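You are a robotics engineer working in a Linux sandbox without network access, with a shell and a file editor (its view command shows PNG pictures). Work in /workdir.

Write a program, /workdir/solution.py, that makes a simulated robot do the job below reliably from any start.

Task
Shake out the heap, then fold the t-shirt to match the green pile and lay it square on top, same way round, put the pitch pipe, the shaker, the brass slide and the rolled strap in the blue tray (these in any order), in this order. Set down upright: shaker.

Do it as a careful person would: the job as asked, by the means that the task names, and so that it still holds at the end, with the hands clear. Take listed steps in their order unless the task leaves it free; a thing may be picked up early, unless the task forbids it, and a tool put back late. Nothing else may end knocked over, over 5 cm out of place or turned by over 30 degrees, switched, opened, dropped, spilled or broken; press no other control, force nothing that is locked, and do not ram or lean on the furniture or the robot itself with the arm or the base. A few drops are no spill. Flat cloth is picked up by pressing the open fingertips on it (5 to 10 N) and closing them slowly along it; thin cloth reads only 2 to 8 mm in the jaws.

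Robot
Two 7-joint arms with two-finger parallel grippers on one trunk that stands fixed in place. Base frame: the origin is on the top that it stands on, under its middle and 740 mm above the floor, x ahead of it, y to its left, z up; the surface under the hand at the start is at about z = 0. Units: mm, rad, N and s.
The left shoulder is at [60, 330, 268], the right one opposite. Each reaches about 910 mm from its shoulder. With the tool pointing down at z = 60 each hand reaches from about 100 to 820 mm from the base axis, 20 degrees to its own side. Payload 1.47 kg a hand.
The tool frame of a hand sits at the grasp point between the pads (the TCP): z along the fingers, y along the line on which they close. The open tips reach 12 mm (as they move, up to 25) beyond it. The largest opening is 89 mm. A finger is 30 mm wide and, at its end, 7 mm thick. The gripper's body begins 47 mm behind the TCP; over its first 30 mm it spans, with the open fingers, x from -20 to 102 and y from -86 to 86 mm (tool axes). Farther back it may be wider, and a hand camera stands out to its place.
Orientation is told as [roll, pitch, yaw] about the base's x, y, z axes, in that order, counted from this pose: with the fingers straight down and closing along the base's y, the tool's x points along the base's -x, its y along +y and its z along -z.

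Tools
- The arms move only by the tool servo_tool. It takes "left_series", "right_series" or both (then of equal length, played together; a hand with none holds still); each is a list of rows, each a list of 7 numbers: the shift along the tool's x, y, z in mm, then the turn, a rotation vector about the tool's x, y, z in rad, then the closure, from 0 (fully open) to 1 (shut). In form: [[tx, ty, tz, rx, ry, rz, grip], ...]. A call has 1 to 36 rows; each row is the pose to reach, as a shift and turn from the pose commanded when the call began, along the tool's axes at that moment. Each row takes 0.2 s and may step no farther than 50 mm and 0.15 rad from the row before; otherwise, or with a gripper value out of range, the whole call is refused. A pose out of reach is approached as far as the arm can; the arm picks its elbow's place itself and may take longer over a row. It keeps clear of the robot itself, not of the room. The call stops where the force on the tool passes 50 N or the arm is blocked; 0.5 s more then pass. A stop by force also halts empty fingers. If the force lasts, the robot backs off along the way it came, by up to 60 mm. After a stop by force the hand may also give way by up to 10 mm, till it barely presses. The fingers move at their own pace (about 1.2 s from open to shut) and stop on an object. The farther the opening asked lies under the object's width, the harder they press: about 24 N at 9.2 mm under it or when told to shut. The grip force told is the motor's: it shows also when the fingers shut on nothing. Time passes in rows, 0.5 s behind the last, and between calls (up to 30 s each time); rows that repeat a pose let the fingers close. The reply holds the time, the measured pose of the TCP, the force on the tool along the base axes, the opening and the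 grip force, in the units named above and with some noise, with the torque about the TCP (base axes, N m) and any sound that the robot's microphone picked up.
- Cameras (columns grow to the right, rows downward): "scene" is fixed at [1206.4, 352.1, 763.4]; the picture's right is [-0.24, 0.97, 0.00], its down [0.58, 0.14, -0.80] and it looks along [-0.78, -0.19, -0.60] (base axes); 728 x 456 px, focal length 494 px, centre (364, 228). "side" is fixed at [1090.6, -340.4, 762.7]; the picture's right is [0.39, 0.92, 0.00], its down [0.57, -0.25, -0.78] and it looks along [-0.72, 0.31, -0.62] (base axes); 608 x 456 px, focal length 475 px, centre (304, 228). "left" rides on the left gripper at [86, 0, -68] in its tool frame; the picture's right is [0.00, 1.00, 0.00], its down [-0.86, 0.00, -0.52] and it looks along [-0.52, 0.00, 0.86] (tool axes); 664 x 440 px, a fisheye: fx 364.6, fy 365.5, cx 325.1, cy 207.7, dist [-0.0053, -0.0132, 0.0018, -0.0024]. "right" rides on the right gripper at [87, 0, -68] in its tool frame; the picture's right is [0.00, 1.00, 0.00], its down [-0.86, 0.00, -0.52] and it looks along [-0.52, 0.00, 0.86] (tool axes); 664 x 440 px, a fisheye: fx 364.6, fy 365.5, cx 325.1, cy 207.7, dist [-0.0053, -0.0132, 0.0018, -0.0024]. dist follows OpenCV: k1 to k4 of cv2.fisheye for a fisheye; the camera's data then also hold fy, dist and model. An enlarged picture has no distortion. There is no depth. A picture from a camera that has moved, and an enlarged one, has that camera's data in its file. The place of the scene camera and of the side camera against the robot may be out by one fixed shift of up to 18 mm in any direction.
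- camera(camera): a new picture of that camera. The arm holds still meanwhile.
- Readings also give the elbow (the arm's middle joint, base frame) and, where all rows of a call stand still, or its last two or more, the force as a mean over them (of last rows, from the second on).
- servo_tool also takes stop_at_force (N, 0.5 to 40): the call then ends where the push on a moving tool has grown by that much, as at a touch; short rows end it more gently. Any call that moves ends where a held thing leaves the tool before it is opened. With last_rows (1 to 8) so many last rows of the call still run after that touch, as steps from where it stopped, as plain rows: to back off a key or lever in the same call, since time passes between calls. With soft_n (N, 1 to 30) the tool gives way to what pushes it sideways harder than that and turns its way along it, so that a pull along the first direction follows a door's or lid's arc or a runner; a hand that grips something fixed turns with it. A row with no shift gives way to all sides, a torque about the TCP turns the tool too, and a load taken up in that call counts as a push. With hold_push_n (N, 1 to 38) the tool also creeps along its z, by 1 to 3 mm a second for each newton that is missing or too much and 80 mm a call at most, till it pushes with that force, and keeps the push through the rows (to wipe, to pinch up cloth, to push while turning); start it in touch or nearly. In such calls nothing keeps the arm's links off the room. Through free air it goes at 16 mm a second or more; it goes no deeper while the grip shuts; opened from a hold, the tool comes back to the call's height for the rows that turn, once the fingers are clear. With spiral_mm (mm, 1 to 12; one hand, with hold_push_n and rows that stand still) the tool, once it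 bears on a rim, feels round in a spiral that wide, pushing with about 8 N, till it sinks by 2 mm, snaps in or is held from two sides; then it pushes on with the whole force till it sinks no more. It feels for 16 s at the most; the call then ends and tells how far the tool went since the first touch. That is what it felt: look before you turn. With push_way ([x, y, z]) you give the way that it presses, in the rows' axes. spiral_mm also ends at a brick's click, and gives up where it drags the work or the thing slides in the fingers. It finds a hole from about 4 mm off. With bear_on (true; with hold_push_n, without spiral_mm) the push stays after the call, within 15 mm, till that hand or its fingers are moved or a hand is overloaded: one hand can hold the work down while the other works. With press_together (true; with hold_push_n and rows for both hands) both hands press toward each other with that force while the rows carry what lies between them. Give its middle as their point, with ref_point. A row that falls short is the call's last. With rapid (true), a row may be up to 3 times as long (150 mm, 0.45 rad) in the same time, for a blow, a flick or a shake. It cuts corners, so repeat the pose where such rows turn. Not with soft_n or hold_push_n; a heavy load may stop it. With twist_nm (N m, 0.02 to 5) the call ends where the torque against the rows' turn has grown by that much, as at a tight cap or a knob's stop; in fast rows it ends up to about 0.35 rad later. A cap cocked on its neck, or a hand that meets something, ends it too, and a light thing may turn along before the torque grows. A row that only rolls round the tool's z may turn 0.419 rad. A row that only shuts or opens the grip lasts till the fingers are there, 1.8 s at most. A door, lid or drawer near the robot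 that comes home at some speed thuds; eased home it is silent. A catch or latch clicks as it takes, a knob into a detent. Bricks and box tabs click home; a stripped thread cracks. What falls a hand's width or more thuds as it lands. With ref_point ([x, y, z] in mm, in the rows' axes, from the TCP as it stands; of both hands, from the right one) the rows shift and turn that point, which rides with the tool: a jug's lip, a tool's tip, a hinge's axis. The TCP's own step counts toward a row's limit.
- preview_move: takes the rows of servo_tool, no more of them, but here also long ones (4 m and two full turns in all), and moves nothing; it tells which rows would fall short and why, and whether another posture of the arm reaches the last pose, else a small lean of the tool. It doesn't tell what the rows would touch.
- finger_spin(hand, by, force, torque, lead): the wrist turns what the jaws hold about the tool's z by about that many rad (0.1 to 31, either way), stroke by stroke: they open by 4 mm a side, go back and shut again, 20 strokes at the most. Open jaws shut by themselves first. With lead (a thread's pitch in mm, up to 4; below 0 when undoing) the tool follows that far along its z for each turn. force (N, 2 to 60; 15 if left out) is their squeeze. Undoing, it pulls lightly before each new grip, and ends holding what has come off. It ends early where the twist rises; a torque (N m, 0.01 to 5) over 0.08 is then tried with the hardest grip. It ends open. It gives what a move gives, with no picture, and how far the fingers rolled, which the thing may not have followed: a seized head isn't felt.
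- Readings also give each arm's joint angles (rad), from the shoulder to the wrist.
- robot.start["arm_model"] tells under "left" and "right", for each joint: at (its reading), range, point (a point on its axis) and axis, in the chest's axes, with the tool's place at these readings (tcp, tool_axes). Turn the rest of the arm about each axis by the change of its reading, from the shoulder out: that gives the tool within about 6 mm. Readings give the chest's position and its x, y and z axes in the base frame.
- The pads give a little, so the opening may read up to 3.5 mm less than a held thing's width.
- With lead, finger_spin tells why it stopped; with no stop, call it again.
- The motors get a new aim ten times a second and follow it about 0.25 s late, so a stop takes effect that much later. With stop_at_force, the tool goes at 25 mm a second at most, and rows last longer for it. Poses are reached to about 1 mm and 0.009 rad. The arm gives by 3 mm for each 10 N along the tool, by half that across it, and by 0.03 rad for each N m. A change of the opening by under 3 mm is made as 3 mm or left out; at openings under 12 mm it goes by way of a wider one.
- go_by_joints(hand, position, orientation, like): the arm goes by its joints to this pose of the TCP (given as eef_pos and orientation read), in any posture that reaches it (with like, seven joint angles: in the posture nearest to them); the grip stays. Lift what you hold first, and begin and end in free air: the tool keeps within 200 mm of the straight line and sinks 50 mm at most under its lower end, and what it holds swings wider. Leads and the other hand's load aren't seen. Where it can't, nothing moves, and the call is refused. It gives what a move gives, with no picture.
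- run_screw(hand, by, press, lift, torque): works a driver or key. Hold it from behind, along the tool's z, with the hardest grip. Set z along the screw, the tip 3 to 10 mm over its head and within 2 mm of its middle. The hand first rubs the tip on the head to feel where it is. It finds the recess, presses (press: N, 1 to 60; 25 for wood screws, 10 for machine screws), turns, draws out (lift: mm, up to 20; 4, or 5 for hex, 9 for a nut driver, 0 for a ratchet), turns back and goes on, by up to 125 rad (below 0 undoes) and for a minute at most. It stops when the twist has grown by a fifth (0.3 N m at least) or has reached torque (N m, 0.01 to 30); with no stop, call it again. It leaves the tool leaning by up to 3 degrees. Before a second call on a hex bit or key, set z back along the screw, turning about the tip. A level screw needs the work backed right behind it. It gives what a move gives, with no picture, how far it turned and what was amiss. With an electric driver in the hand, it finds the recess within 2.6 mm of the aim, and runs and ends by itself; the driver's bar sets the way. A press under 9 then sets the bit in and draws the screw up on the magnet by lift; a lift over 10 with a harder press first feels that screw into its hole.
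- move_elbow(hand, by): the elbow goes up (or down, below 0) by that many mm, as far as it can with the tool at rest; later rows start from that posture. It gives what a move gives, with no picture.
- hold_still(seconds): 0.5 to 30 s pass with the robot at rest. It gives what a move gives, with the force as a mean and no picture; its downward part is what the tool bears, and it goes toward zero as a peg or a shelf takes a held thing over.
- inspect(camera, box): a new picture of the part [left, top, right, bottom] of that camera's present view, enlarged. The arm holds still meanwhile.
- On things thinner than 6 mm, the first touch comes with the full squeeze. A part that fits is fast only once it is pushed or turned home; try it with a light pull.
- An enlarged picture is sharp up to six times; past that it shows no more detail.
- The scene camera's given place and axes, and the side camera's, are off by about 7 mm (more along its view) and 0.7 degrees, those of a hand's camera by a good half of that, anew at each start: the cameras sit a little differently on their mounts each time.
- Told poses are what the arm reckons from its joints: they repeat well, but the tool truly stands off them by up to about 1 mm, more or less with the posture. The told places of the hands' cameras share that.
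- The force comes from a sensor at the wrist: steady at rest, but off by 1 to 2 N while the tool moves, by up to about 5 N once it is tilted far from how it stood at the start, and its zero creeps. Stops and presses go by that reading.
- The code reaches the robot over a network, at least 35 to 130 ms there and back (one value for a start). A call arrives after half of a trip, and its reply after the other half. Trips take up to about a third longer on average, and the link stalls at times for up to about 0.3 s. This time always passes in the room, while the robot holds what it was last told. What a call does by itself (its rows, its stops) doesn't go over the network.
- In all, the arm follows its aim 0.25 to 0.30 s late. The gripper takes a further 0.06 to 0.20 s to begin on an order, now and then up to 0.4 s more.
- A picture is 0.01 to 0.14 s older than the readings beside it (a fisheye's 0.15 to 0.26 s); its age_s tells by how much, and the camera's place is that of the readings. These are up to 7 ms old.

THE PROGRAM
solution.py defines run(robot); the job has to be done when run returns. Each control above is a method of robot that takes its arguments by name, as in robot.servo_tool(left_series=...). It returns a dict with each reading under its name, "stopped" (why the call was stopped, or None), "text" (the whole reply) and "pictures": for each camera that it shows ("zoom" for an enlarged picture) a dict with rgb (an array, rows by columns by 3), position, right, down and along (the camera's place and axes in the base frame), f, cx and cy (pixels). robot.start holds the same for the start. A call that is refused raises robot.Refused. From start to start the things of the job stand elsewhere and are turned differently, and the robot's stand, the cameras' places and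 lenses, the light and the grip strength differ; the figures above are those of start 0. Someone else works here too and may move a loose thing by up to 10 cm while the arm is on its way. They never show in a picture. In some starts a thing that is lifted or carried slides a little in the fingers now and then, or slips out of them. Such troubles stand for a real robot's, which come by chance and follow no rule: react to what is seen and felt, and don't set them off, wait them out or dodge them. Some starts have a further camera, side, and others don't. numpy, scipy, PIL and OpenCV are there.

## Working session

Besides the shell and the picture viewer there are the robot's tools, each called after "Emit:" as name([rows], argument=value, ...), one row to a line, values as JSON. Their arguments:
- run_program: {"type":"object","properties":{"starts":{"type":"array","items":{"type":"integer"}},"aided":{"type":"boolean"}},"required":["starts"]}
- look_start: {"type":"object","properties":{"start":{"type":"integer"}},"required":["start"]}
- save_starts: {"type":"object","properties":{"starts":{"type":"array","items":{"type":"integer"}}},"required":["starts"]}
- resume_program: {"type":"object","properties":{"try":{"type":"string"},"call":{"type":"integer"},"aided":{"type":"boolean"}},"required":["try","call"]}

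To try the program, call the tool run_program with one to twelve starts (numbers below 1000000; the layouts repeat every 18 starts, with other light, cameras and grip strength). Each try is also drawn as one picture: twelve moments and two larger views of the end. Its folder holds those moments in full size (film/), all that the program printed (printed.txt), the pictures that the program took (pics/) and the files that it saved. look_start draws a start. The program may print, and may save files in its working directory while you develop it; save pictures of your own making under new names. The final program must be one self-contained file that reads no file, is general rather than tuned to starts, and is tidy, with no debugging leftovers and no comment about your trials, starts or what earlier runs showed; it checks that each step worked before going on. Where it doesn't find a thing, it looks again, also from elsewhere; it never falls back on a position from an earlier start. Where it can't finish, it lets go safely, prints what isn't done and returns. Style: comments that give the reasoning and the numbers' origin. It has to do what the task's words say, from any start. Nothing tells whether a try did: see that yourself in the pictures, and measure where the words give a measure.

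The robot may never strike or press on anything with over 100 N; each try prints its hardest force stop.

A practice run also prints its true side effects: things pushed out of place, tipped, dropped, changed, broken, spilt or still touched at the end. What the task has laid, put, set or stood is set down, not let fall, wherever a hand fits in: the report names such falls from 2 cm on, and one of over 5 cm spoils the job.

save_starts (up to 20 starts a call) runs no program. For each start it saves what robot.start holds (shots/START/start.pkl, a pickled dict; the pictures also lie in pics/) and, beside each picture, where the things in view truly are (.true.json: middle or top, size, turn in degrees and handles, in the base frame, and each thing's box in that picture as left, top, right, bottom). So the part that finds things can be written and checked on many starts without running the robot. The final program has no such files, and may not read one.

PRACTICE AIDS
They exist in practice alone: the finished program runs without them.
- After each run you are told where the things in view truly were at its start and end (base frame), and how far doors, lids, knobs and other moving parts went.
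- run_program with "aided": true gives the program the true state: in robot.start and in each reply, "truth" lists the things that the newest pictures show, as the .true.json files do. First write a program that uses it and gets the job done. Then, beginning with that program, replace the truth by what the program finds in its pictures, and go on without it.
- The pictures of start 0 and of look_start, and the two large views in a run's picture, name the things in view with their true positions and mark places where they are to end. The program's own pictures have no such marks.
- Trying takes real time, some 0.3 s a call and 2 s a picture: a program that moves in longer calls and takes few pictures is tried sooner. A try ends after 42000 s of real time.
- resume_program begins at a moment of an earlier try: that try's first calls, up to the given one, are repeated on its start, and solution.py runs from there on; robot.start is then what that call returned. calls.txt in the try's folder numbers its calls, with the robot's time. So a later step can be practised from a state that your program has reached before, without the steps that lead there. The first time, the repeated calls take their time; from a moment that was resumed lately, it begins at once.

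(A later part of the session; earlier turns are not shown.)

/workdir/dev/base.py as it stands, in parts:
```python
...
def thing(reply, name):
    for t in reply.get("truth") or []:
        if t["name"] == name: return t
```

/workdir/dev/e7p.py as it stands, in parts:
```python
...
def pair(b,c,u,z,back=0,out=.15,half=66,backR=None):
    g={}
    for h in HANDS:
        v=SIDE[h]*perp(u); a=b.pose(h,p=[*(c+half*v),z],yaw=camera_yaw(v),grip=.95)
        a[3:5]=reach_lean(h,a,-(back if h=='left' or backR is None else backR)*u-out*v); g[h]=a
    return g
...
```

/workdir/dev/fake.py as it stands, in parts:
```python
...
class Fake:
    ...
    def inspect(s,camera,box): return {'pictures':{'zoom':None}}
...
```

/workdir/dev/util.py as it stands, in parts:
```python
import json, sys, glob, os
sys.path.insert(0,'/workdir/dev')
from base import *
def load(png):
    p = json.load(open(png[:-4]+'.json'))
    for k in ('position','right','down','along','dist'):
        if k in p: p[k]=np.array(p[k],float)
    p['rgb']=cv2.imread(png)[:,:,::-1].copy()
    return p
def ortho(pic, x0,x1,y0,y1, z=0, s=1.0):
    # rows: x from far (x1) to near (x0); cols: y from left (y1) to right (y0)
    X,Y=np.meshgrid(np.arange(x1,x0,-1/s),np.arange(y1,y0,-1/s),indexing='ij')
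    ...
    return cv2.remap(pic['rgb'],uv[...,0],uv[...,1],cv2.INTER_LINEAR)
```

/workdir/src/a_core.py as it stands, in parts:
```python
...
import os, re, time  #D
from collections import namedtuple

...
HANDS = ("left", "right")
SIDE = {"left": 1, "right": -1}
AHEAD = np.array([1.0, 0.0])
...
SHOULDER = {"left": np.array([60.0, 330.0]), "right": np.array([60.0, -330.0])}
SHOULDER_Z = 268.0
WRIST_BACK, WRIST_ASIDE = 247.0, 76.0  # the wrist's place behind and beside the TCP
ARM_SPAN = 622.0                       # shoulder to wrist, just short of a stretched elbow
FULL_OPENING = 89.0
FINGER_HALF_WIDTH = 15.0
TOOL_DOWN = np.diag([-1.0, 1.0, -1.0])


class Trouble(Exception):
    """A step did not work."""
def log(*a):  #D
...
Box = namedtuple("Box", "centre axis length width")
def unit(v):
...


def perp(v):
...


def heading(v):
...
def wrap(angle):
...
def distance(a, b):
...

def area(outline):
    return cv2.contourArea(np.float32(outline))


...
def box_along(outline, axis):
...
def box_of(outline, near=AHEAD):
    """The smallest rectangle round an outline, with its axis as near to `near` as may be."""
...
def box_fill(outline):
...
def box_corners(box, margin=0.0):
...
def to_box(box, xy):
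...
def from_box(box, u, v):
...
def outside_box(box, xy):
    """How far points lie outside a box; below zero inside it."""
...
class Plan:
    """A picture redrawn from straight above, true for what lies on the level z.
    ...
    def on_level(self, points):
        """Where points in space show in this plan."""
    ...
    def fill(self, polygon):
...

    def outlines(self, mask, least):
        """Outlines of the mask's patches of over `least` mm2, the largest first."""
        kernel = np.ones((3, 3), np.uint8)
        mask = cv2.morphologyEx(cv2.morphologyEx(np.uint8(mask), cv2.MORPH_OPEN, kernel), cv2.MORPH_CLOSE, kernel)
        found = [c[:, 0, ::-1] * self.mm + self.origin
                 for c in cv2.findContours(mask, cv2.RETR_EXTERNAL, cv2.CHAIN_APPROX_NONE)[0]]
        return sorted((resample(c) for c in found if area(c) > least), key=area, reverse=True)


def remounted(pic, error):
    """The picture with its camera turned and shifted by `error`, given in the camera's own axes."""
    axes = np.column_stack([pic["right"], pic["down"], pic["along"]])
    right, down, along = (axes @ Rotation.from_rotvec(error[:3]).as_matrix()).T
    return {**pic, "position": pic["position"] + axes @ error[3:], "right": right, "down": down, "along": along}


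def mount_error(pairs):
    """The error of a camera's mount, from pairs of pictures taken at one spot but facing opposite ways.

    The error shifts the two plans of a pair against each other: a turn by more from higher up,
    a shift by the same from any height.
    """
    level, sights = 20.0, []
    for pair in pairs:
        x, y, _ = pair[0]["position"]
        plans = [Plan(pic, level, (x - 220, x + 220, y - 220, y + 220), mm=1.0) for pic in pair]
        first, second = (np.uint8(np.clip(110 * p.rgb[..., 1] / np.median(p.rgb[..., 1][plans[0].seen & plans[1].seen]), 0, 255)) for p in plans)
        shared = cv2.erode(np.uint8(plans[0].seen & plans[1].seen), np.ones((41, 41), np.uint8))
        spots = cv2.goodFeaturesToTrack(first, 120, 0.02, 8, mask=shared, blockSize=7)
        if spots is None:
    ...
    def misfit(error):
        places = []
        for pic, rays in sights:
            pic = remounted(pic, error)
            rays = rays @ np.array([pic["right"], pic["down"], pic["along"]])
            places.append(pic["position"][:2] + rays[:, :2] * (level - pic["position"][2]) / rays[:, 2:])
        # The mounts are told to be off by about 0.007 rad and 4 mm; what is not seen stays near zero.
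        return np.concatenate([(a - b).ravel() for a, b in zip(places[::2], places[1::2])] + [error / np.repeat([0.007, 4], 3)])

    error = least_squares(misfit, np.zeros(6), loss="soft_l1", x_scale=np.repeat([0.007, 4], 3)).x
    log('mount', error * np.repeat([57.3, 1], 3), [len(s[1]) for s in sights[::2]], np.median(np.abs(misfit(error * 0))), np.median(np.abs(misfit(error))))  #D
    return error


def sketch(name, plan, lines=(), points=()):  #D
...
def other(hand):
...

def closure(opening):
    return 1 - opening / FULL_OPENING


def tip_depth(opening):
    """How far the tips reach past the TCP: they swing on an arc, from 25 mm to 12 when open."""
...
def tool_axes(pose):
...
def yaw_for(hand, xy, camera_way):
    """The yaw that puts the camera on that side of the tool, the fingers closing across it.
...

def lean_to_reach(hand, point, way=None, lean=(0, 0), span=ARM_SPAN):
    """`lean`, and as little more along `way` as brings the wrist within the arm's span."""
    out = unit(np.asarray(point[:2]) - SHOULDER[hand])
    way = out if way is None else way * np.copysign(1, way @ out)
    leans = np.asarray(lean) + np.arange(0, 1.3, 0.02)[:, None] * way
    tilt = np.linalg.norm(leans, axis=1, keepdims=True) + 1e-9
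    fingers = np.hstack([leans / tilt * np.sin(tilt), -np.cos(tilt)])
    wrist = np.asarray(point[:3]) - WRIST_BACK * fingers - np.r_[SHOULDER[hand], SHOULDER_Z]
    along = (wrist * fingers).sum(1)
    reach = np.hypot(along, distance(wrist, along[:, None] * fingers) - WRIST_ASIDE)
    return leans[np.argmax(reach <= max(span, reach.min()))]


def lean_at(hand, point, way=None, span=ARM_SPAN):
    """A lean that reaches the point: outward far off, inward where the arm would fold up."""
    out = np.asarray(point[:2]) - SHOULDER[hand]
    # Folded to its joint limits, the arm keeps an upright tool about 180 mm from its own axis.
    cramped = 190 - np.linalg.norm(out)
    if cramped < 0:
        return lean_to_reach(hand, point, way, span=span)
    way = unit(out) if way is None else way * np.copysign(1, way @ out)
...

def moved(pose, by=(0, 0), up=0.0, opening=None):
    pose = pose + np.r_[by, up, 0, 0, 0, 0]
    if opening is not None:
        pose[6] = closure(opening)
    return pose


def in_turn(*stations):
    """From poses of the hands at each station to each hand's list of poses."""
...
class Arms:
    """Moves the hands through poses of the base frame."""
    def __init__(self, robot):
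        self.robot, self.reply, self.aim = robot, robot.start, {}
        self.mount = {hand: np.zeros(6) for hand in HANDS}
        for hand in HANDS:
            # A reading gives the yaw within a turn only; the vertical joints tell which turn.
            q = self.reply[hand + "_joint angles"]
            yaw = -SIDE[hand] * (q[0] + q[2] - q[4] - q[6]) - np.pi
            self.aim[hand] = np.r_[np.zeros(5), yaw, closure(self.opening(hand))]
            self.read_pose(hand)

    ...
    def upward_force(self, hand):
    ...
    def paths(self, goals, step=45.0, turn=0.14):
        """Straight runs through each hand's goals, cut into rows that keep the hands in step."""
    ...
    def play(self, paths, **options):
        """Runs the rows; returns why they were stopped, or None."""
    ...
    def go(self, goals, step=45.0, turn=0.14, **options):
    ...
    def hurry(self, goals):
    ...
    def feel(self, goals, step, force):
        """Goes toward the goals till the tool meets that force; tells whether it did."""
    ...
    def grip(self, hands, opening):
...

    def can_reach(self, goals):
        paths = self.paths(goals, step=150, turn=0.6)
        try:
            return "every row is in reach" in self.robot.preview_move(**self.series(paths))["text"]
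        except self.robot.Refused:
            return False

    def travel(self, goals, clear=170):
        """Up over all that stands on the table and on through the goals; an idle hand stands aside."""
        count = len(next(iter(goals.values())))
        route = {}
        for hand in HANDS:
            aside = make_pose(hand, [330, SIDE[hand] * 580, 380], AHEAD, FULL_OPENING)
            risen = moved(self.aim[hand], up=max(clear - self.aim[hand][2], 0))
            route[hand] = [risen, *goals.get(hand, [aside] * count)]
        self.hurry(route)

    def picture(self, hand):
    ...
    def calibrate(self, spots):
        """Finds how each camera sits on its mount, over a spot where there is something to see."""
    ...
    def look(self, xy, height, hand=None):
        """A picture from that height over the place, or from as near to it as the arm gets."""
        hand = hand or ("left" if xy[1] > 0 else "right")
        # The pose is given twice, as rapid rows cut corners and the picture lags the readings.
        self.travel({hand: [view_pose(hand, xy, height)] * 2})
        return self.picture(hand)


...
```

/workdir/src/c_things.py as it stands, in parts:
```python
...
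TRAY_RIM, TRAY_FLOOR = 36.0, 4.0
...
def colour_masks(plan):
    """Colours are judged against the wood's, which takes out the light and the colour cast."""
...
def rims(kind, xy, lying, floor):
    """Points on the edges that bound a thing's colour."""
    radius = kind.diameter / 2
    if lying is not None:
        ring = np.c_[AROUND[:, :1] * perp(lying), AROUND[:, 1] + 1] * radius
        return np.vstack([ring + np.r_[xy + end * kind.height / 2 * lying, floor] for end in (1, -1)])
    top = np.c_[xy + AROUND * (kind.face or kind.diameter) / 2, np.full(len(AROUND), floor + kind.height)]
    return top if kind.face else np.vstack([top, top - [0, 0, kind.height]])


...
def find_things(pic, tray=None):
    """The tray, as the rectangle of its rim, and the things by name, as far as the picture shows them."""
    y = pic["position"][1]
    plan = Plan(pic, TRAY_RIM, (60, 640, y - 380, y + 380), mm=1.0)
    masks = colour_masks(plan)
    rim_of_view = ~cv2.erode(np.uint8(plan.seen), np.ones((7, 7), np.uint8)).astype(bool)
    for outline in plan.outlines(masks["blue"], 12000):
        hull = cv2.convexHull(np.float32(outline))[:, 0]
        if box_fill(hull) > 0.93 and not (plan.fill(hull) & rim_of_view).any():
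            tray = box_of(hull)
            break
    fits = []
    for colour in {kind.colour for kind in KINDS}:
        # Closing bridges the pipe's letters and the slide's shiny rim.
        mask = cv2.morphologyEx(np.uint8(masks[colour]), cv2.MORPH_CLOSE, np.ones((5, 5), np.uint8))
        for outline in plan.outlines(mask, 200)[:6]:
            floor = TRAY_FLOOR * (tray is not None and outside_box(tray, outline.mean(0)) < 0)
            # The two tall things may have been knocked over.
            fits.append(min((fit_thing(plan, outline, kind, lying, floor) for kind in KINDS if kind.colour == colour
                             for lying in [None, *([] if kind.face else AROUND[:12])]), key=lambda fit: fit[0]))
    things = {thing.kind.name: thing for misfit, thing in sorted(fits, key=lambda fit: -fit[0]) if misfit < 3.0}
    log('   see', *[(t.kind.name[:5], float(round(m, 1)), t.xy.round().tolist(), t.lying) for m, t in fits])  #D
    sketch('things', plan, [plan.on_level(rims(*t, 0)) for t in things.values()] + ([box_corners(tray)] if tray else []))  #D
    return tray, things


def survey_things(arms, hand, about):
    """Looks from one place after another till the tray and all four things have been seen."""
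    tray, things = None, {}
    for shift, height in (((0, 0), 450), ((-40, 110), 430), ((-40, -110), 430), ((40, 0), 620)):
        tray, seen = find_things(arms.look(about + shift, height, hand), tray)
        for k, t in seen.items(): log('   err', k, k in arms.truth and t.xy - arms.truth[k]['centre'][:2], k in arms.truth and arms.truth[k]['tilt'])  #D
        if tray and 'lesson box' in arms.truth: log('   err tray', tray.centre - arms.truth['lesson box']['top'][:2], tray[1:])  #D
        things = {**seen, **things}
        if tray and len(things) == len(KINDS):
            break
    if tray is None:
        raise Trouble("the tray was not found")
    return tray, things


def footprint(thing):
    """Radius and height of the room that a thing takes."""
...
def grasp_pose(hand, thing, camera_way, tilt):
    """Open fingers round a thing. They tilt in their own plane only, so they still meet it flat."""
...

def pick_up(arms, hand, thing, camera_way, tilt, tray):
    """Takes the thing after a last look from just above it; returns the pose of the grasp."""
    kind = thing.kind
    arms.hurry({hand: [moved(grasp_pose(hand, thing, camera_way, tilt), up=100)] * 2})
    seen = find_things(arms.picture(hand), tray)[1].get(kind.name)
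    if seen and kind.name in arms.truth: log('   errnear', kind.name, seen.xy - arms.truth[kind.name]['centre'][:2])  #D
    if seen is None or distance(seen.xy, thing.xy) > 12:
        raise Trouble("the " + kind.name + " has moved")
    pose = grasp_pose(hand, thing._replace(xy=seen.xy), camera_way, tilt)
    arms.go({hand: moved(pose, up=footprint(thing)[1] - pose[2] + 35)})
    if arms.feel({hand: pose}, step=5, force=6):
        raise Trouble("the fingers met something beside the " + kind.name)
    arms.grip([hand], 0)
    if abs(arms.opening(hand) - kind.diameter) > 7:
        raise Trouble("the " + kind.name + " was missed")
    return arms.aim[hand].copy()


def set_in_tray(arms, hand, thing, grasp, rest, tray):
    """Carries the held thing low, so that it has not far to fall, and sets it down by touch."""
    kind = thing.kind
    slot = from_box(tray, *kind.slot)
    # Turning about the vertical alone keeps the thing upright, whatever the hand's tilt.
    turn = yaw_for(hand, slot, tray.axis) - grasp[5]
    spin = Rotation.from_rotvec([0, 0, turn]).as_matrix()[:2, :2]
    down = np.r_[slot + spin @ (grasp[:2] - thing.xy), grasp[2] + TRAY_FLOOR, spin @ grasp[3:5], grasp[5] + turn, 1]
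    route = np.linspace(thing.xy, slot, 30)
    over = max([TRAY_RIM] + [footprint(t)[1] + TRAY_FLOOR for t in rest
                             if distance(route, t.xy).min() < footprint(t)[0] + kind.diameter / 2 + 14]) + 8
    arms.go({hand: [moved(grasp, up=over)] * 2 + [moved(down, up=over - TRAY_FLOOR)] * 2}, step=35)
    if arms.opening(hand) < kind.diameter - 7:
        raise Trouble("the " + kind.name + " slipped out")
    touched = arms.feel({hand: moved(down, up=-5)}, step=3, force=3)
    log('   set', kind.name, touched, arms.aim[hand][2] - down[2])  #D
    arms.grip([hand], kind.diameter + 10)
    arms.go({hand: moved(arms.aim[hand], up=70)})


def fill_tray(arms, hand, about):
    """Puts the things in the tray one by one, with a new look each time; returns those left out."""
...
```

```bash
cd /workdir; python3 - <<'E'
import re
s=open('src/a_core.py').read()
# 4-parameter mount
s=s.replace('''    """The picture with its camera turned and shifted by `error`, given in the camera's own axes."""
    axes = np.column_stack([pic["right"], pic["down"], pic["along"]])
    right, down, along = (axes @ Rotation.from_rotvec(error[:3]).as_matrix()).T
    return {**pic, "position": pic["position"] + axes @ error[3:], "right": right, "down": down, "along": along}
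''','''    """The picture with its camera turned about, and shifted along, its own right and down by `error`."""
    axes = np.column_stack([pic["right"], pic["down"], pic["along"]])
    right, down, along = (axes @ Rotation.from_rotvec([*error[:2], 0]).as_matrix()).T
    return {**pic, "position": pic["position"] + axes[:, :2] @ error[2:], "right": right, "down": down, "along": along}
''')
s=s.replace('''    a shift by the same from any height.
''','''    a shift by the same from any height. Errors about and along the line of sight don't show, and matter little.
''')
s=s.replace("[error / np.repeat([0.007, 4], 3)])","[error / MOUNT_SPREAD])")
s=s.replace("        # The mounts are told to be off by about 0.007 rad and 4 mm; what is not seen stays near zero.\n","        # The last term keeps near zero what the pictures leave open.\n")
s=s.replace('np.zeros(6), loss="soft_l1", x_scale=np.repeat([0.007, 4], 3))','np.zeros(4), loss="soft_l1", x_scale=MOUNT_SPREAD)')
s=s.replace("error * np.repeat([57.3, 1], 3)","error * np.repeat([57.3, 1], 2)")
s=s.replace("self.mount = {hand: np.zeros(6)","self.mount = {hand: np.zeros(4)")
s=s.replace('''TOOL_DOWN = np.diag([-1.0, 1.0, -1.0])
''','''TOOL_DOWN = np.diag([-1.0, 1.0, -1.0])
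MOUNT_SPREAD = np.array([0.007, 0.007, 4, 4])  # how far a hand camera may be off, in rad and mm
''')
s=s.replace('''ARM_SPAN = 622.0                       # shoulder to wrist, just short of a stretched elbow
''','''ARM_SPAN = 622.0                       # shoulder to wrist, just short of a stretched elbow
ARM_FOLDED = 205.0                     # the wrist's least distance from the arm's upright axis
''')
a=s.index('def lean_to_reach'); b=s.index('def moved')
s=s[:a]+'''def lean_to_reach(hand, point, way=None, lean=(0, 0), span=ARM_SPAN):
    """`lean`, changed as little as may be along `way` so that the arm is neither stretched nor cramped."""
    way = unit(np.asarray(point[:2]) - SHOULDER[hand]) if way is None else way
    changes = np.array(sorted(np.arange(-65, 66) * 0.02, key=abs))
    leans = np.asarray(lean) + changes[:, None] * way
    tilt = np.linalg.norm(leans, axis=1, keepdims=True) + 1e-9
    fingers = np.hstack([leans / tilt * np.sin(tilt), -np.cos(tilt)])
    wrist = np.asarray(point[:3]) - WRIST_BACK * fingers - np.r_[SHOULDER[hand], SHOULDER_Z]
    along = (wrist * fingers).sum(1)
    reach = np.hypot(along, distance(wrist, along[:, None] * fingers) - WRIST_ASIDE)
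    strain = np.maximum(np.maximum(reach - span, ARM_FOLDED - np.hypot(wrist[:, 0], wrist[:, 1])), 0)
    return leans[np.argmin(strain)]


def make_pose(hand, point, camera_way, opening=0.0, lean=None):
    lean = lean_to_reach(hand, point) if lean is None else lean
    return np.r_[point, lean, yaw_for(hand, point, camera_way), closure(opening)]


'''+s[b:]
s=s.replace('''    def outlines(self, mask, least):''','''    def shows_whole(self, outline):
        """Whether the outline keeps clear of the picture's edge."""
        inner = cv2.erode(np.uint8(self.seen), np.ones((5, 5), np.uint8), borderValue=0)
        return bool(inner[self.fill(outline)].all())

    def outlines(self, mask, least):''')
s=s.replace('''def area(outline):''','''def turned(v, angle):
    return np.cos(angle) * np.asarray(v) + np.sin(angle) * perp(v)


def hull(points):
    return cv2.convexHull(np.float32(points))[:, 0]


def area(outline):''')
s=s.replace('''    def can_reach(self, goals):''','''    def push_down(self, hand, pose, depth):
        """Lowers the hand from the pose till it touches; returns the height of its tips."""
        self.travel({hand: [pose] * 2})
        if not self.feel({hand: moved(pose, up=-depth)}, step=5, force=2):
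            raise Trouble("nothing was felt under the hand")
        return self.aim[hand][2] - tip_depth(0)

    def can_reach(self, goals):''') if 0 else s
s=s.replace('''        count = len(next(iter(goals.values())))
''','''        count = max(map(len, goals.values()), default=1)
''')
s=s.replace('''        hand = hand or ("left" if xy[1] > 0 else "right")
''','''        hand = hand or hand_at(xy)
''')
s=s.replace('''def closure(opening):''','''def hand_at(xy):
    return "left" if xy[1] > 0 else "right"


def closure(opening):''')
open('src/a_core.py','w').write(s)

s=open('src/c_things.py').read()
s=s.replace('''    return top if kind.face else np.vstack([top, top - [0, 0, kind.height]])''','''    # In the tray, glossy sides mirror its blue.
    return top if kind.face or floor else np.vstack([top, top - [0, 0, kind.height]])''')
s=s.replace('''    rim_of_view = ~cv2.erode(np.uint8(plan.seen), np.ones((7, 7), np.uint8)).astype(bool)
    for outline in plan.outlines(masks["blue"], 12000):
        hull = cv2.convexHull(np.float32(outline))[:, 0]
        if box_fill(hull) > 0.93 and not (plan.fill(hull) & rim_of_view).any():
            tray = box_of(hull)
            break
''','''    for rim in map(hull, plan.outlines(masks["blue"], 12000)):
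        if box_fill(rim) > 0.93 and plan.shows_whole(rim):
            tray = box_of(rim)
            break
''')
s=s.replace('''    for shift, height in (((0, 0), 450), ((-40, 110), 430), ((-40, -110), 430), ((40, 0), 620)):
''','''    # Shiny tops glare when seen from straight above, so the later views are from well aside.
    for shift, height in (((0, 0), 450), ((-60, 170), 450), ((-60, -190), 450), ((-90, 0), 400), ((40, 0), 620)):
''')
a=s.index('def pick_up'); b=s.index('def set_in_tray')
s=s[:a]+'''def still_there(pic, thing, tray):
    """Whether the thing's colour shows over most of where it should."""
    x, y = thing.xy
    plan = Plan(pic, TRAY_RIM, (x - 150, x + 150, y - 150, y + 150), mm=1.0)
    shape = plan.fill(hull(plan.on_level(rims(*thing, TRAY_FLOOR * (outside_box(tray, thing.xy) < 0)))))
    share = colour_masks(plan)[thing.kind.colour][shape].mean()
    log('   there', thing.kind.name, round(share, 2))  #D
    return share > 0.4


def pick_up(arms, hand, thing, camera_way, tilt, tray):
    """Takes the thing after a last look from just above it; returns the pose of the grasp."""
    kind = thing.kind
    pose = grasp_pose(hand, thing, camera_way, tilt)
    arms.hurry({hand: [moved(pose, up=100)] * 2})
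    if not still_there(arms.picture(hand), thing, tray):
        raise Trouble("the " + kind.name + " has moved")
    arms.go({hand: moved(pose, up=footprint(thing)[1] - pose[2] + 35)})
    if arms.feel({hand: pose}, step=5, force=6):
        raise Trouble("the fingers met something beside the " + kind.name)
    arms.grip([hand], 0)
    if abs(arms.opening(hand) - kind.diameter) > 7:
        raise Trouble("the " + kind.name + " was missed")
    return arms.aim[hand].copy()


'''+s[b:]
s=s.replace("    spin = Rotation.from_rotvec([0, 0, turn]).as_matrix()[:2, :2]\n    down = np.r_[slot + spin @ (grasp[:2] - thing.xy), grasp[2] + TRAY_FLOOR, spin @ grasp[3:5], grasp[5] + turn, 1]","    down = np.r_[slot + turned(grasp[:2] - thing.xy, turn), grasp[2] + TRAY_FLOOR, turned(grasp[3:5], turn), grasp[5] + turn, 1]")
open('src/c_things.py','w').write(s)
E
cat > src/b_cloth.py <<'E'
# ---------------------------------------------------------------- seeing the shirt

# `pile` is the rectangle of the pile's top, its axis toward the collar, and `top` its height.
# `lane` is the y of the free strip of table in which the shirt is spread, and `far` the x
# up to which the table is known to reach.
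Bench = namedtuple("Bench", "pile top lane far")
SMALLEST_SHIRT = 12000  # mm2; a third of a folded one


def pile_box(outline):
    """The rectangle round a folded shirt, its axis toward the notch of the collar."""
    def notch(box):
        u, v = to_box(box, outline).T
        return box.length / 2 - u[np.abs(v) < 20].max()

    axis = box_of(outline).axis
    return max((box_along(outline, turned(axis, k * np.pi / 2)) for k in range(4)), key=notch)


def outline_near(arms, xy, level):
    """The outline of the green thing that lies about there, on that level."""
    for height in (450, 620):
        plan = Plan(arms.look(xy + [20, 0], height), level, mm=1.0)
        for outline in plan.outlines(plan.green, SMALLEST_SHIRT):
            if distance(outline.mean(0), xy) < 120 and plan.shows_whole(outline):
                sketch('near', plan, [outline, box_corners(box_of(outline))])  #D
                return outline
    raise Trouble("the pile was not found again")


def see_shirt(arms, bench, about, height=635):
    """The outline of the shirt, and the area of its print that shows."""
    for shift in ((0, 0), (60, 0), (0, 150), (0, -150)):
        plan = Plan(arms.look(np.add(about, shift), height), 4)
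        # The pile is as green as the shirt, which may touch it.
        block = [np.r_[corner, z] for corner in box_corners(bench.pile, 9) for z in (4, bench.top + 2)]
        outlines = plan.outlines(plan.green & ~plan.fill(hull(plan.on_level(block))), SMALLEST_SHIRT)
        if outlines and plan.shows_whole(outlines[0]):
            inside = cv2.erode(np.uint8(plan.fill(outlines[0])), np.ones((9, 9), np.uint8)) > 0
            see_shirt.plan = plan  #D
            return outlines[0], (inside & ~plan.green).sum() * plan.mm ** 2
        height = 635
    raise Trouble("the shirt was not found")


def corners(outline):
    """Where the outline turns by over 0.7 rad, judged over 18 mm to each side."""
    before, after = outline - np.roll(outline, 9, 0), np.roll(outline, -9, 0) - outline
    turn = wrap(heading(after.T) - heading(before.T))
    sharpest = np.max([np.roll(turn, k) for k in range(-7, 8)], 0)
    return np.flatnonzero((turn >= sharpest) & (turn > 0.7))


def along_outline(outline, i, mm):
    return outline[(i + np.asarray(mm, int) // 2) % len(outline)]


def spot_in_corner(outline, i):
    """A place for both fingertips in the middle of a corner, and the way in which the corner opens."""
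    way = unit(sum(unit(along_outline(outline, i, mm) - outline[i]) for mm in (20, -20)))
    return outline[i] + 18 * way, way


def spot_by_corner(outline, i):
    """A place beside a corner, just within the longer straight edge from it, and that edge's way."""
    def straight(sense):
        for length in range(16, len(outline), 2):
            edge = along_outline(outline, i, sense * np.arange(0, length + 1, 2)) - outline[i]
            if np.abs(edge @ perp(unit(edge[-1]))).max() > 5:
                return length
        return 0

    sense = max((1, -1), key=straight)
    way = unit(along_outline(outline, i, 40 * sense) - along_outline(outline, i, 4 * sense))
    return outline[i] + 20 * way + 9 * sense * perp(way), way


def far_tips(outline):
    """The corners for the left and the right hand: the tips of the sleeves, as far as one can tell.

    Where the shoulders lie open, the tips are over 400 mm apart with a nearly straight edge between
    them. In a heap, the corners that lie farthest apart are the best guess.
    """
    def worth(pair):
        i, j = pair
        chord = distance(outline[i], outline[j])
        edge = 2 * min(abs(i - j), len(outline) - abs(i - j))
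        return chord + 0.3 * (outline[i, 1] - outline[j, 1]) + 200 * (chord > 400 and edge < 1.2 * chord)

    pairs = list(permutations(corners(outline), 2))
    if not pairs:
        raise Trouble("the shirt shows no corners")
    return max(pairs, key=worth)


def hem_corners(outline):
    """The left and the right end of the hem if it lies open at the far side, else None."""
    i, j = (np.argmax(outline @ [1, 0.6 * side]) for side in (1, -1))
    across = unit(outline[i] - outline[j])
    edge = np.roll(outline, -j, 0)[:(i - j) % len(outline) + 1]
    straight = np.abs((edge - outline[j]) @ perp(across)).max() < 25
    # The body is 305 mm wide, and its sides leave the hem at right angles.
    square = all(abs((along_outline(outline, k, mm) - outline[k]) @ across) < 30 for k, mm in ((i, 80), (j, -80)))
    return (outline[i], outline[j]) if straight and square and 275 < distance(outline[i], outline[j]) < 340 else None


def body_box(outline, left, right):
    """The rectangle of a spread shirt without its sleeves, its axis from the collar to the hem."""
    hem = Box((left + right) / 2, -perp(unit(left - right)), 0, 0)
    u, v = to_box(hem, outline).T
    # The sides give a truer middle line than the corners, which the fingers have disturbed.
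    sides = np.array([np.polyfit(u[on], v[on], 1) for on in ((u < -25) & (u > -200) & (side * v > 100) for side in (1, -1))])
    slope, middle = sides.mean(0)
    return to_ends(Box(from_box(hem, 0, middle), turned(hem.axis, slope), 0, sides[0, 1] - sides[1, 1]), outline)


def to_ends(body, outline):
    """The body's rectangle, drawn out from the tips of the collar to the hem."""
    u, v = to_box(body, outline).T
    neck, hem = u[np.abs(v) < 80].min(), np.median(u[(np.abs(v) < 70) & (u > u.max() - 40)])
    return body._replace(centre=from_box(body, (neck + hem) / 2, 0), length=hem - neck)


# ---------------------------------------------------------------- handling cloth

def tip_pose(hand, point, camera_way, opening, lean):
    """The pose that has the lowest edge of the fingertips at the point's height."""
    pose = make_pose(hand, point, camera_way, opening, lean)
    axes = tool_axes(pose)
    pose[:3] += [0, 0, FINGER_HALF_WIDTH * abs(axes[2, 0])] - tip_depth(opening) * axes[:, 2]
    return pose


def pinch_pose(hand, xy, camera_way, least_tilt=0.0):
    """Both fingertips on flat cloth. The hand tilts in the fingers' own plane, so they press alike."""
    lean = lean_to_reach(hand, [*xy, 25], camera_way, span=ARM_SPAN + 8)
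    if np.linalg.norm(lean) < least_tilt:
        lean = least_tilt * camera_way
    return tip_pose(hand, [*xy, 0.3], camera_way, 26, lean)


def approach(hand, pose):
    """Poses 150 and 100 mm over a pinch; the higher one may need more lean."""
    high = moved(pose, up=150)
    high[3:5] = lean_to_reach(hand, high, lean=pose[3:5])
    return [high, moved(pose, up=100)]


def pinch(arms, poses, inward, push=5.5):
    """Presses the open tips on the cloth and shuts them; a hand that misses tries nearer to `inward`."""
    arms.travel({hand: approach(hand, pose) for hand, pose in poses.items()}, clear=150)
    unloaded = {hand: arms.upward_force(hand) for hand in poses}
    for _ in range(3):
        arms.go({hand: [moved(pose, up=30), moved(pose, up=9), pose] for hand, pose in poses.items()})
        for _ in range(3):
            excess = {hand: arms.upward_force(hand) - unloaded[hand] - push for hand in poses}
            # The arm gives by 0.3 mm for each newton.
            nearer = {hand: moved(arms.aim[hand], up=np.clip(0.33 * more, -2, 9))
                      for hand, more in excess.items() if not -0.55 * push < more < push}
            if not nearer:
                break
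            arms.go(nearer)
        arms.grip(poses, 0)
        # Two layers read 2 mm or more.
        poses = {hand: moved(pose, by=8 * unit(inward - pose[:2])) for hand, pose in poses.items() if arms.opening(hand) < 1.2}
        if not poses:
            return
        log('MISSED PINCH', list(poses))  #D
    raise Trouble("the cloth could not be pinched")


def carry(arms, goals, **options):
    """Moves hands that hold cloth, and checks that they still do."""
    arms.go({hand: [moved(pose, opening=0) for pose in poses] for hand, poses in goals.items()}, **options)
    if min(map(arms.opening, goals)) < 0.8:
        raise Trouble("the cloth slipped out of the fingers")


def release(arms, sweeps, opening=38):
    """Opens, and sweeps low before rising, which draws the fingers out of cloth that hooks round them."""
    arms.go({hand: [moved(arms.aim[hand], by, up, opening) for by, up in (((0, 0), 0), (sweep, 10), (sweep, 70))]
             for hand, sweep in sweeps.items()})


# ---------------------------------------------------------------- shaking out

def side_by_side(x, y, half_gap, z):
    """Both hands, shut, to either side of y. Their cameras point inward, clear of the cloth below."""
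    points = {hand: [x, y + SIDE[hand] * half_gap, z] for hand in HANDS}
    return {hand: make_pose(hand, point, [0, -SIDE[hand]], 0, lean_to_reach(hand, point, span=600))
            for hand, point in points.items()}


def shake(arms, x, y, half_gap, low, high):
    arms.play(in_turn(*(side_by_side(x, y, half_gap, z) for z in (low, high, low, high, high))), rapid=True)


def drag_within_reach(arms, outline, i, hand):
    """If `hand` can't pinch that corner, the other one drags it nearer; tells whether it did."""
    def tilt(xy):
        return np.linalg.norm(lean_to_reach(hand, [*xy, 20], span=ARM_SPAN + 8))

    spot, way = spot_in_corner(outline, i)
    # Tilted by over 0.8 rad, the fingers no longer gather the cloth.
    if tilt(spot) < 0.79:
        return False
    shift = next(np.array([-10, SIDE[hand] * (mm + 8)]) for mm in range(0, 900, 5) if tilt(spot + [0, SIDE[hand] * mm]) < 0.55)
    helper = other(hand)
    pinch(arms, {helper: pinch_pose(helper, spot, way, 0.4)}, outline.mean(0), push=4)
    carry(arms, {helper: [moved(arms.aim[helper], 15 * unit(shift), 8), moved(arms.aim[helper], shift, 5)]})
    release(arms, {helper: (0, 0)})
    return True


def shake_by_sleeves(arms, bench, outline, heaped):
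    """Lifts the shirt by two far tips, pulls it taut, shakes it and lays it down toward the robot."""
    tips = dict(zip(HANDS, far_tips(outline)))
    for hand, i in tips.items():
        if drag_within_reach(arms, outline, i, hand):
            return
    poses = {}
    for hand, i in tips.items():
        spot, way = spot_by_corner(outline, i) if heaped and hand == hand_at(outline.mean(0)) else spot_in_corner(outline, i)
        # A hand that reaches far has to tilt away from its shoulder; beside a heap, a tilt keeps the camera off it.
        if np.linalg.norm(lean_to_reach(hand, [*spot, 20], span=ARM_SPAN + 8)) > 0.3:
            way = unit(spot - SHOULDER[hand])
        poses[hand] = pinch_pose(hand, spot, way, 0.35 * (heaped and hand != hand_at(outline.mean(0))))
    sketch('tips', see_shirt.plan, [outline], [p[:2] + 24.5 * tool_axes(p)[:2, 2] for p in poses.values()])  #D
    pinch(arms, poses, outline.mean(0), push=4.5)
    # Held at 430 mm, the shirt hangs clear of the table and of the pile; both arms reach that near the middle.
    y = np.clip(bench.lane, -120, 170)
    toward = np.sign(bench.lane - outline[:, 1].mean())
    lifted = {hand: moved(arms.aim[hand], (-25, 30 * (SIDE[hand] + toward)), 130) for hand in HANDS}
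    carry(arms, in_turn(lifted, side_by_side(520, y, 200, 430)))
    arms.feel({hand: moved(arms.aim[hand], (0, 75 * SIDE[hand])) for hand in HANDS}, step=5, force=2.5)
    half_gap = (arms.aim["left"][1] - arms.aim["right"][1]) / 2 - 4
    shake(arms, 520, y, half_gap, 340, 430)
    arms.robot.camera(camera='scene')  #D
    # The lower edge lands at the far side, and the hands close in so that the sleeves stay within the lane.
    x = min(bench.far - 15, 680)
    carry(arms, in_turn(side_by_side(x, bench.lane, half_gap, 360), side_by_side(x - 255, bench.lane, half_gap - 20, 130),
                        side_by_side(max(x - 340, 290), bench.lane, min(half_gap, 185), 48)))
    release(arms, {hand: (0, 0) for hand in HANDS})


def shake_by_hem(arms, bench, left, right):
    """Lifts the shirt by the corners of its hem, shakes it and casts it down flat, the collar near."""
    across = unit(left - right)
    spots = {"left": left - 18 * across + 11 * perp(across), "right": right + 18 * across + 11 * perp(across)}
    pinch(arms, {hand: pinch_pose(hand, spot, -SIDE[hand] * across) for hand, spot in spots.items()},
          (left + right) / 2 + 200 * perp(across))
    half_gap = distance(*spots.values()) / 2 + 2
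    carry(arms, in_turn(side_by_side(left[0] - 140, bench.lane, half_gap, 220), side_by_side(300, bench.lane, half_gap, 485)))
    shake(arms, 300, bench.lane, half_gap, 420, 510)
    start, end = np.array([190, 465]), np.array([min(bench.far - 35, 670), 38])
    carry(arms, in_turn(side_by_side(start[0], bench.lane, half_gap, start[1])))
    # A brisk cast, forward a little ahead of downward, lands the shoulders first and drags the sleeves open.
    cast = start + (end - start) * np.array([(0.24, 0.16), (0.47, 0.38), (0.69, 0.62), (0.87, 0.84), (1, 1), (1, 1)])
    arms.play(in_turn(*(side_by_side(x, bench.lane, half_gap, z) for x, z in cast)), rapid=True)
    release(arms, {hand: (10, 0) for hand in HANDS})


def spread_shirt(arms, bench, about):
    """Shakes the shirt out till it lies flat and face down; returns its outline and its body."""
    outline, _ = see_shirt(arms, bench, about, 420)
    for _ in range(6):
        hem = hem_corners(outline)
        log('SPREAD', hem, area(outline), time.strftime('%H:%M:%S'))  #D
        if hem:
            shake_by_hem(arms, bench, *hem)
        else:
            # Spread out, the shirt covers 140000 mm2.
            shake_by_sleeves(arms, bench, outline, heaped=area(outline) < 60000)
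        outline, printed = see_shirt(arms, bench, (440, bench.lane))
        sketch('spread', see_shirt.plan, [outline])  #D
        hem = hem_corners(outline)
        # From the collar to the hem it measures 425 mm; its print, on the chest, covers 4000 mm2.
        if hem and np.ptp(outline @ perp(unit(hem[0] - hem[1]))) > 405 and printed < 1000:
            return outline, body_box(outline, *hem)
    raise Trouble("the shirt would not lie flat and face down")


# ---------------------------------------------------------------- folding

def flap_path(start, end, level, end_level):
    """Points on a flattened half circle: the flap stays slack, so the rest is not dragged along."""
    span = distance(start, end)
    return [np.r_[(start + end) / 2 + (start - end) / 2 * np.cos(t), (0.36 * span + 8) * np.sin(t) + level + (end_level - level) * t / np.pi]
            for t in np.linspace(0, np.pi, max(5, int(span / 30)) + 1)]


def fold_flap(arms, body, start, end, end_level):
    """One hand, whichever reaches better, takes the cloth at `start` over to `end` (in the body's axes)."""
    start, end = from_box(body, *start), from_box(body, *end)

    def awkward(hand):
        reach = distance([start, end], SHOULDER[hand])
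        return max(reach.max() - 640, 2 * (ARM_FOLDED - reach.min()), 0) + 0.01 * reach.max()

    hand = min(HANDS, key=awkward)
    pinch(arms, {hand: pinch_pose(hand, start, body.axis)}, body.centre)
    carry(arms, {hand: [tip_pose(hand, point, body.axis, 0, lean_to_reach(hand, point + [0, 0, 25]))
                        for point in flap_path(start, end, 0, end_level)[1:]]})
    release(arms, {hand: 22 * unit(end - start)})


def sleeve_spot(body, outline, side):
    """The middle of a sleeve's opening, in the body's axes."""
    u, v = to_box(body, outline).T
    return to_box(body, outline[np.argmax(side * v - 0.7 * np.abs(u + body.length / 2 - VAR['sleeve']))]) - [0, 13 * side]


def fold_sides(arms, bench, outline, body):
    """Folds both sides in, to the pile's width; returns the strip's outline."""
    def mirrored(v):
        # The roll of the fold and the cloth in the jaws take up some 17 mm.
        return np.sign(v) * (bench.pile.width + 17) - v

    def look():
        outline = see_shirt(arms, bench, (440, bench.lane))[0]
        sketch('fold', see_shirt.plan, [outline, box_corners(body._replace(width=bench.pile.width))])  #D
        return outline

    def fold_hem_corners(outline):
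        u, v = to_box(body, outline).T
        done = False
        for side in (1, -1):
            i = np.argmax(np.where(u > body.length / 2 - 120, side * v + 0.8 * u, -np.inf))
            log('hem corner', side, u[i] - body.length / 2, v[i])  #D
            if side * v[i] > bench.pile.width / 2 + 12:
                fold_flap(arms, body, (u[i] - 16, v[i] - 11 * side), (body.length / 2 - 16, mirrored(side * (body.width / 2 - 11 + VAR['hem_in']))), 11)
                done = True
        return look() if done else outline

    flat = outline
    if VAR['hem_first']:  #D
        outline = fold_hem_corners(outline)
    for side, level in ((1, 11), (-1, 16)):
        spot = sleeve_spot(body, outline, side)
        # Folding the hem has pushed the sleeve in; the picture before tells its true length.
        reach = max(side * spot[1], side * sleeve_spot(body, flat, side)[1])
        log('sleeve', side, spot + [body.length / 2, 0], reach)  #D
        fold_flap(arms, body, spot, (spot[0], mirrored(side * reach)), level)
    return fold_hem_corners(look())


# Ways for one of two hands to hold a band of cloth by its side: which way the camera points
# (1 inward, -1 outward), how far the fingers tilt inward, and how far the hand is turned.
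# An inward camera needs a tilt that lifts it over the other hand.
HOLDS = [(camera, tilt, turn) for camera, tilts in ((-1, (0.15, 0.3, 0.42)), (1, (0.45, 0.6, 0.78)))
         for tilt in tilts for turn in (0, 0.4, -0.4, 0.8, -0.8)]


def held_path(hand, hold, stations, opening):
    """How awkward that hold is along the stations, and the hand's poses at them."""
    camera, tilt, turn = hold
    poses, extra = [], []
    for point, axis, half_gap in stations:
        inward = -SIDE[hand] * perp(axis)
        # Tilted fingers touch with their outer corner.
        tip = point - np.r_[(half_gap - 12 * np.sin(tilt)) * inward, 0]
        way = turned(inward, turn)
        lean = tilt * way
        for _ in range(2):
            lean = lean_to_reach(hand, tip_pose(hand, tip, way, 0, lean), lean=tilt * way)
        poses.append(tip_pose(hand, tip, camera * way, 0 if poses else opening, lean))
        extra.append(distance(lean, tilt * way))
    camera_low = min((tool_axes(pose) @ [102, 0, -47 - 24])[2] for pose in (poses[0], poses[-1])) < 15
    unwinds = np.abs(np.diff([pose[5] for pose in poses])).max() > 2
    # At the pinch, any further lean would lift one fingertip off the cloth.
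    return abs(turn) + 0.3 * tilt + 6 * extra[0] + extra[-1] + 100 * (camera_low or unwinds), poses


def carry_with_both(arms, stations, opening, push, inward):
    """Pinches a band of cloth with both hands at the first station and takes it through the rest.

    A station is the point midway between the fingertips, the band's axis, and half the hands' gap.
    """
    def reached(paths):
        return arms.can_reach({hand: approach(hand, poses[0]) + poses for hand, poses in paths.items()})

    arms.travel({})
    choices = []
    for hand in HANDS:
        ranked = sorted((held_path(hand, hold, stations, opening) + (hold,) for hold in HOLDS), key=lambda choice: choice[0])
        choices.append(list(islice((choice for choice in ranked if choice[0] < 100 and reached({hand: choice[1]})), 6)))
    for left, right in sorted(product(*choices), key=lambda pair: pair[0][0] + pair[1][0]):
        if reached({"left": left[1], "right": right[1]}):
            break
    else:
        log('NO HOLD', [[(round(c[0], 2), c[2]) for c in cs] for cs in choices])  #D
        raise Trouble("the two hands can't reach along the way")
    log('HOLD', round(left[0], 2), left[2], round(right[0], 2), right[2])  #D
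    if VAR.get('dry'): return  #D
    pinch(arms, {"left": left[1][0], "right": right[1][0]}, inward, push)
    carry(arms, {"left": left[1][1:], "right": right[1][1:]})


def fold_in_half(arms, bench, outline, body):
    """Takes the collar end over to the hem, which brings the chest up."""
    body = to_ends(body, outline)
    u, v = to_box(body, outline).T
    # The shoulders slope; both fingertips have to be on the cloth.
    start = max(u[np.abs(v - 62 * side) < 6].min() for side in (1, -1)) + 21
    # The fold's roll takes 8 mm, and the collar ends 17 mm farther on than it lay from the fingers.
    overhang = 2 * (bench.pile.length + 3) - (body.length - 8)
    end = body.length / 2 + overhang - (start + body.length / 2 + 17)
    log('half', body, start + body.length / 2, overhang, end - body.length / 2)  #D
    path = flap_path(from_box(body, start, 0), from_box(body, end, 0), 2.5, 19)
    stations = [(point, body.axis, half_gap) for point, half_gap in zip(path, np.linspace(64, 68, len(path)))]
    carry_with_both(arms, stations, 30, 5.5, body.centre)
    if VAR.get('dry'): return body  #D
    release(arms, {hand: 35 * body.axis for hand in HANDS})
    return body


def raised(spot, way, length, level):
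    """Points by which cloth that trails behind `spot` is peeled up, till `length` of it hangs."""
    return [np.r_[spot - way * length * back, level + length * up] for back, up in ((0, 0), (0.2, 0.42), (0.55, 0.78), (1, 1))]


def lay_on_pile(arms, bench, packet, hem):
    """Lets the folded shirt hang from both hands and lays it on the pile without dragging."""
    pile, opening = bench.pile, 40
    if VAR['end'] == 'collar':
        sense, depth = 1, max(packet.length / 2 - to_box(packet, hem)[0], 8) + 26
    else:  #D
        sense, depth = -1, 22  #D
    # The jaws gather 18 mm of cloth from each side of their middle.
    hanging = packet.length - depth - 18
    take = from_box(packet, sense * (packet.length / 2 - depth), 0)
    leave = from_box(pile, sense * (hanging - packet.length / 2), 0)
    up, down = raised(take, sense * packet.axis, hanging, 4), raised(leave, sense * pile.axis, hanging, bench.top + 10)[::-1]
    clear = [0, 0, 30]
    stations = [(point, packet.axis, 62 if k == 0 else 65) for k, point in enumerate(up + [np.r_[up[-1][:2], down[0][2]] + clear])]
    stations += [(point, pile.axis, 65) for point in [down[0] + clear] * 3 + down]
    log('transfer', packet, depth, hanging, take, leave)  #D
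    carry_with_both(arms, stations, opening, 7, packet.centre)
    if VAR.get('dry'): return  #D
    arms.robot.camera(camera='scene')  #D
    release(arms, {hand: 10 * sense * pile.axis for hand in HANDS}, 50)


def fold_shirt(arms, bench, heap):
    outline, body = spread_shirt(arms, bench, heap)
    log('BODY', body, time.strftime('%H:%M:%S'))  #D
    outline = fold_sides(arms, bench, outline, body)
    body = fold_in_half(arms, bench, outline, body)
    packet = box_along(outline_near(arms, from_box(body, body.length / 4, 0), 15), body.axis)
    log('PACKET', packet, time.strftime('%H:%M:%S'))  #D
    bench = bench._replace(pile=box_of(outline_near(arms, bench.pile.centre, bench.top - 3), bench.pile.axis))
    lay_on_pile(arms, bench, packet, from_box(body, body.length / 2, 0))
    laid = outline_near(arms, bench.pile.centre, bench.top + 15)
    log('LAID', box_of(laid, bench.pile.axis), to_box(bench.pile, laid).min(0), to_box(bench.pile, laid).max(0), bench.pile, time.strftime('%H:%M:%S'))  #D
    arms.robot.inspect(camera=hand_at(bench.pile.centre), box=[180, 40, 470, 300])  #D


E
cat > src/d_run.py <<'E'
# ---------------------------------------------------------------- the job

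def feel_height(arms, xy):
    """The height of what lies there, by a light touch."""
    hand = hand_at(xy)
    arms.travel({hand: [make_pose(hand, [*xy, 130], AHEAD)] * 2})
    if not arms.feel({hand: moved(arms.aim[hand], up=-100)}, step=5, force=1.5):
        raise Trouble("the pile was not felt")
    return arms.aim[hand][2] - tip_depth(0)


def survey(arms):
    """Finds the pile, the heap and the small things; returns the bench and the places of the other two."""
    greens, tray, things = [], None, {}
    for y in (-380, 380, 0, -600, 600):
        pic = arms.look(np.array([400, y]), 635)
        plan = Plan(pic, 30)
        greens += [outline for outline in plan.outlines(plan.green, SMALLEST_SHIRT) if plan.shows_whole(outline)
                   and all(distance(outline.mean(0), known.mean(0)) > 100 for known in greens)]
        found, seen = find_things(pic)
        if found:
            tray, things = found, {**seen, **things}
        if len(greens) > 1 and len(things) > 2:
            break
    else:
        raise Trouble("the pile, the heap and the tray were not all found")
    pile, heap = sorted(greens[:2], key=box_fill, reverse=True)
    places = np.array([thing.xy for thing in things.values()])
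    about = (tray.centre + places.mean(0)) / 2
    arms.calibrate({hand_at(pile.mean(0)): pile.mean(0), other(hand_at(pile.mean(0))): about})
    top = feel_height(arms, box_of(pile).centre)
    # The outline is that of the top shirt's rounded edge, 3 mm lower.
    pile = pile_box(outline_near(arms, box_of(pile).centre, top - 3))
    # The lane lies midway between the pile's board, 20 mm wider than the pile, and the small things,
    # but no farther from the board than the 245 mm that a sleeve reaches.
    side = np.sign(about[1] - pile.centre[1])
    board = (side * box_corners(pile)[:, 1]).max() + 20
    lane = side * min((board + (side * places[:, 1]).min() - 25) / 2, board + 245)
    far = see_shirt(arms, Bench(pile, top, lane, None), heap.mean(0), 420)[0][:, 0].max()
    log('BENCH', pile, top, lane, far)  #D
    return Bench(pile, top, lane, far), heap.mean(0), about


def let_go(arms, bench):
    """Lowers whatever cloth is held to the table, and opens the hands."""
    held = [hand for hand in HANDS if arms.aim[hand][6] > 0.95]
    down = side_by_side(450, bench.lane, 140, 60)
    if held and max(arms.aim[hand][2] for hand in held) > 120:
        arms.play(arms.paths({hand: down[hand] for hand in HANDS}))
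    release(arms, {hand: (0, 0) for hand in HANDS})


def run(robot):
    arms = Arms(robot)
    bench, heap, about = survey(arms)
    try:
        fold_shirt(arms, bench, heap)
    except Trouble as trouble:
        print("Not done: the shirt is not folded onto the pile;", trouble)
        log('FAILED', trouble)  #D
        let_go(arms, bench)
    left_out = fill_tray(arms, hand_at(about), about + [50, 0])
    log('LEFT OUT', left_out)  #D
    if left_out:
        print("Not done: not seen standing in the tray:", ", ".join(left_out))
    arms.travel({})
E
sed -i 's/^from collections import namedtuple/from collections import namedtuple\nfrom itertools import islice, permutations, product/' src/a_core.py
cat > build.sh <<'E'
#!/bin/bash
# usage: build.sh [extra files]  -> development build
cd /workdir; cat src/a_core.py src/b_cloth.py src/c_things.py src/d_run.py "$@" > solution.py; python3 -m py_compile solution.py && wc -l solution.py
E
chmod +x build.sh; ./build.sh; cat dev/fake.py
```

```text
1173 solution.py
"""A stand-in robot without physics: paints a scripted outline for each look. Catches coding errors and over-long rows."""
import sys, pickle, json, glob, os, numpy as np, runpy, cv2
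sys.path.insert(0,'/workdir/dev')
from util import load
from scipy.spatial.transform import Rotation as Rot
D=np.diag([-1.,1,-1])
class Refused(Exception): pass
class Fake:
    Refused=Refused
    def __init__(s,n,pics):
        s.start=pickle.load(open(f'/workdir/shots/{n%18}/start.pkl','rb')); s.pics=pics
        T=[]
        for f in glob.glob(f'/workdir/shots/{n%18}/pics/*.true.json'): T+=json.load(open(f))['things']
        s.start['truth']=T; s.st=dict(s.start); s.st['text']=''
    def servo_tool(s,**k):
        s.st=dict(s.st); lim=3 if k.get('rapid') else 1
        for h in ('left','right'):
            rows=k.get(h+'_series')
            if not rows: continue
            assert len(rows)<=36
            prev=np.zeros(7)
            for r in rows:
                r=np.array(r); assert np.linalg.norm(r[:3]-prev[:3])<=50*lim,(r,prev)
                assert (Rot.from_rotvec(r[3:6])*Rot.from_rotvec(prev[3:6]).inv()).magnitude()<=0.15*lim,(r,prev); prev=r
            R=Rot.from_euler('xyz',s.st[h+'_orientation']).as_matrix()@D
            s.st[h+'_eef_pos']=[float(v) for v in np.round(s.st[h+'_eef_pos']+R@r[:3],1)]
            s.st[h+'_orientation']=list(Rot.from_matrix(R@Rot.from_rotvec(r[3:6]).as_matrix()@D).as_euler('xyz'))
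            s.st[h+'_width']=round(max(3,89*(1-r[6])),1); n=len(rows)
            s.st[h+'_force']=[0,0,5. if s.st[h+'_eef_pos'][2]<36 else 0.]
        s.st['t']+=0.2*n+0.6
        return s.st
    def camera(s,camera):
        if camera in ('scene','side'): return {'pictures':{camera:None}}
        p=s.pics.pop(0) if len(s.pics)>1 else s.pics[0]
        return {'pictures':{camera:p}}
    def inspect(s,camera,box): return {'pictures':{'zoom':None}}
    def hold_still(s,seconds): return s.st
    def preview_move(s,**k): return {'text':'every row is in reach'}
for n in map(int,sys.argv[2:]):
    os.makedirs(f'/tmp/fake/x_start{n}',exist_ok=True); os.chdir(f'/tmp/fake/x_start{n}')
    if os.path.exists('log.txt'): os.remove('log.txt')
    def high(m): return [p for p in map(load,sorted(f for f in glob.glob(f'/workdir/runs/{sys.argv[1]}_start{m}/pics/*.png') if ('left' in f or 'right' in f) and '000_' not in f)) if p['position'][2]>400]
    src=n if os.path.exists(f'/workdir/runs/{sys.argv[1]}_start{n}') else 5
    pics=high(src)
    pics=pics[:(5 if n in (10,11) else 4)]+high(5 if src not in (0,3,4,7) else src)[-2:]
    runpy.run_path('/workdir/solution.py')['run'](Fake(n,pics))
```

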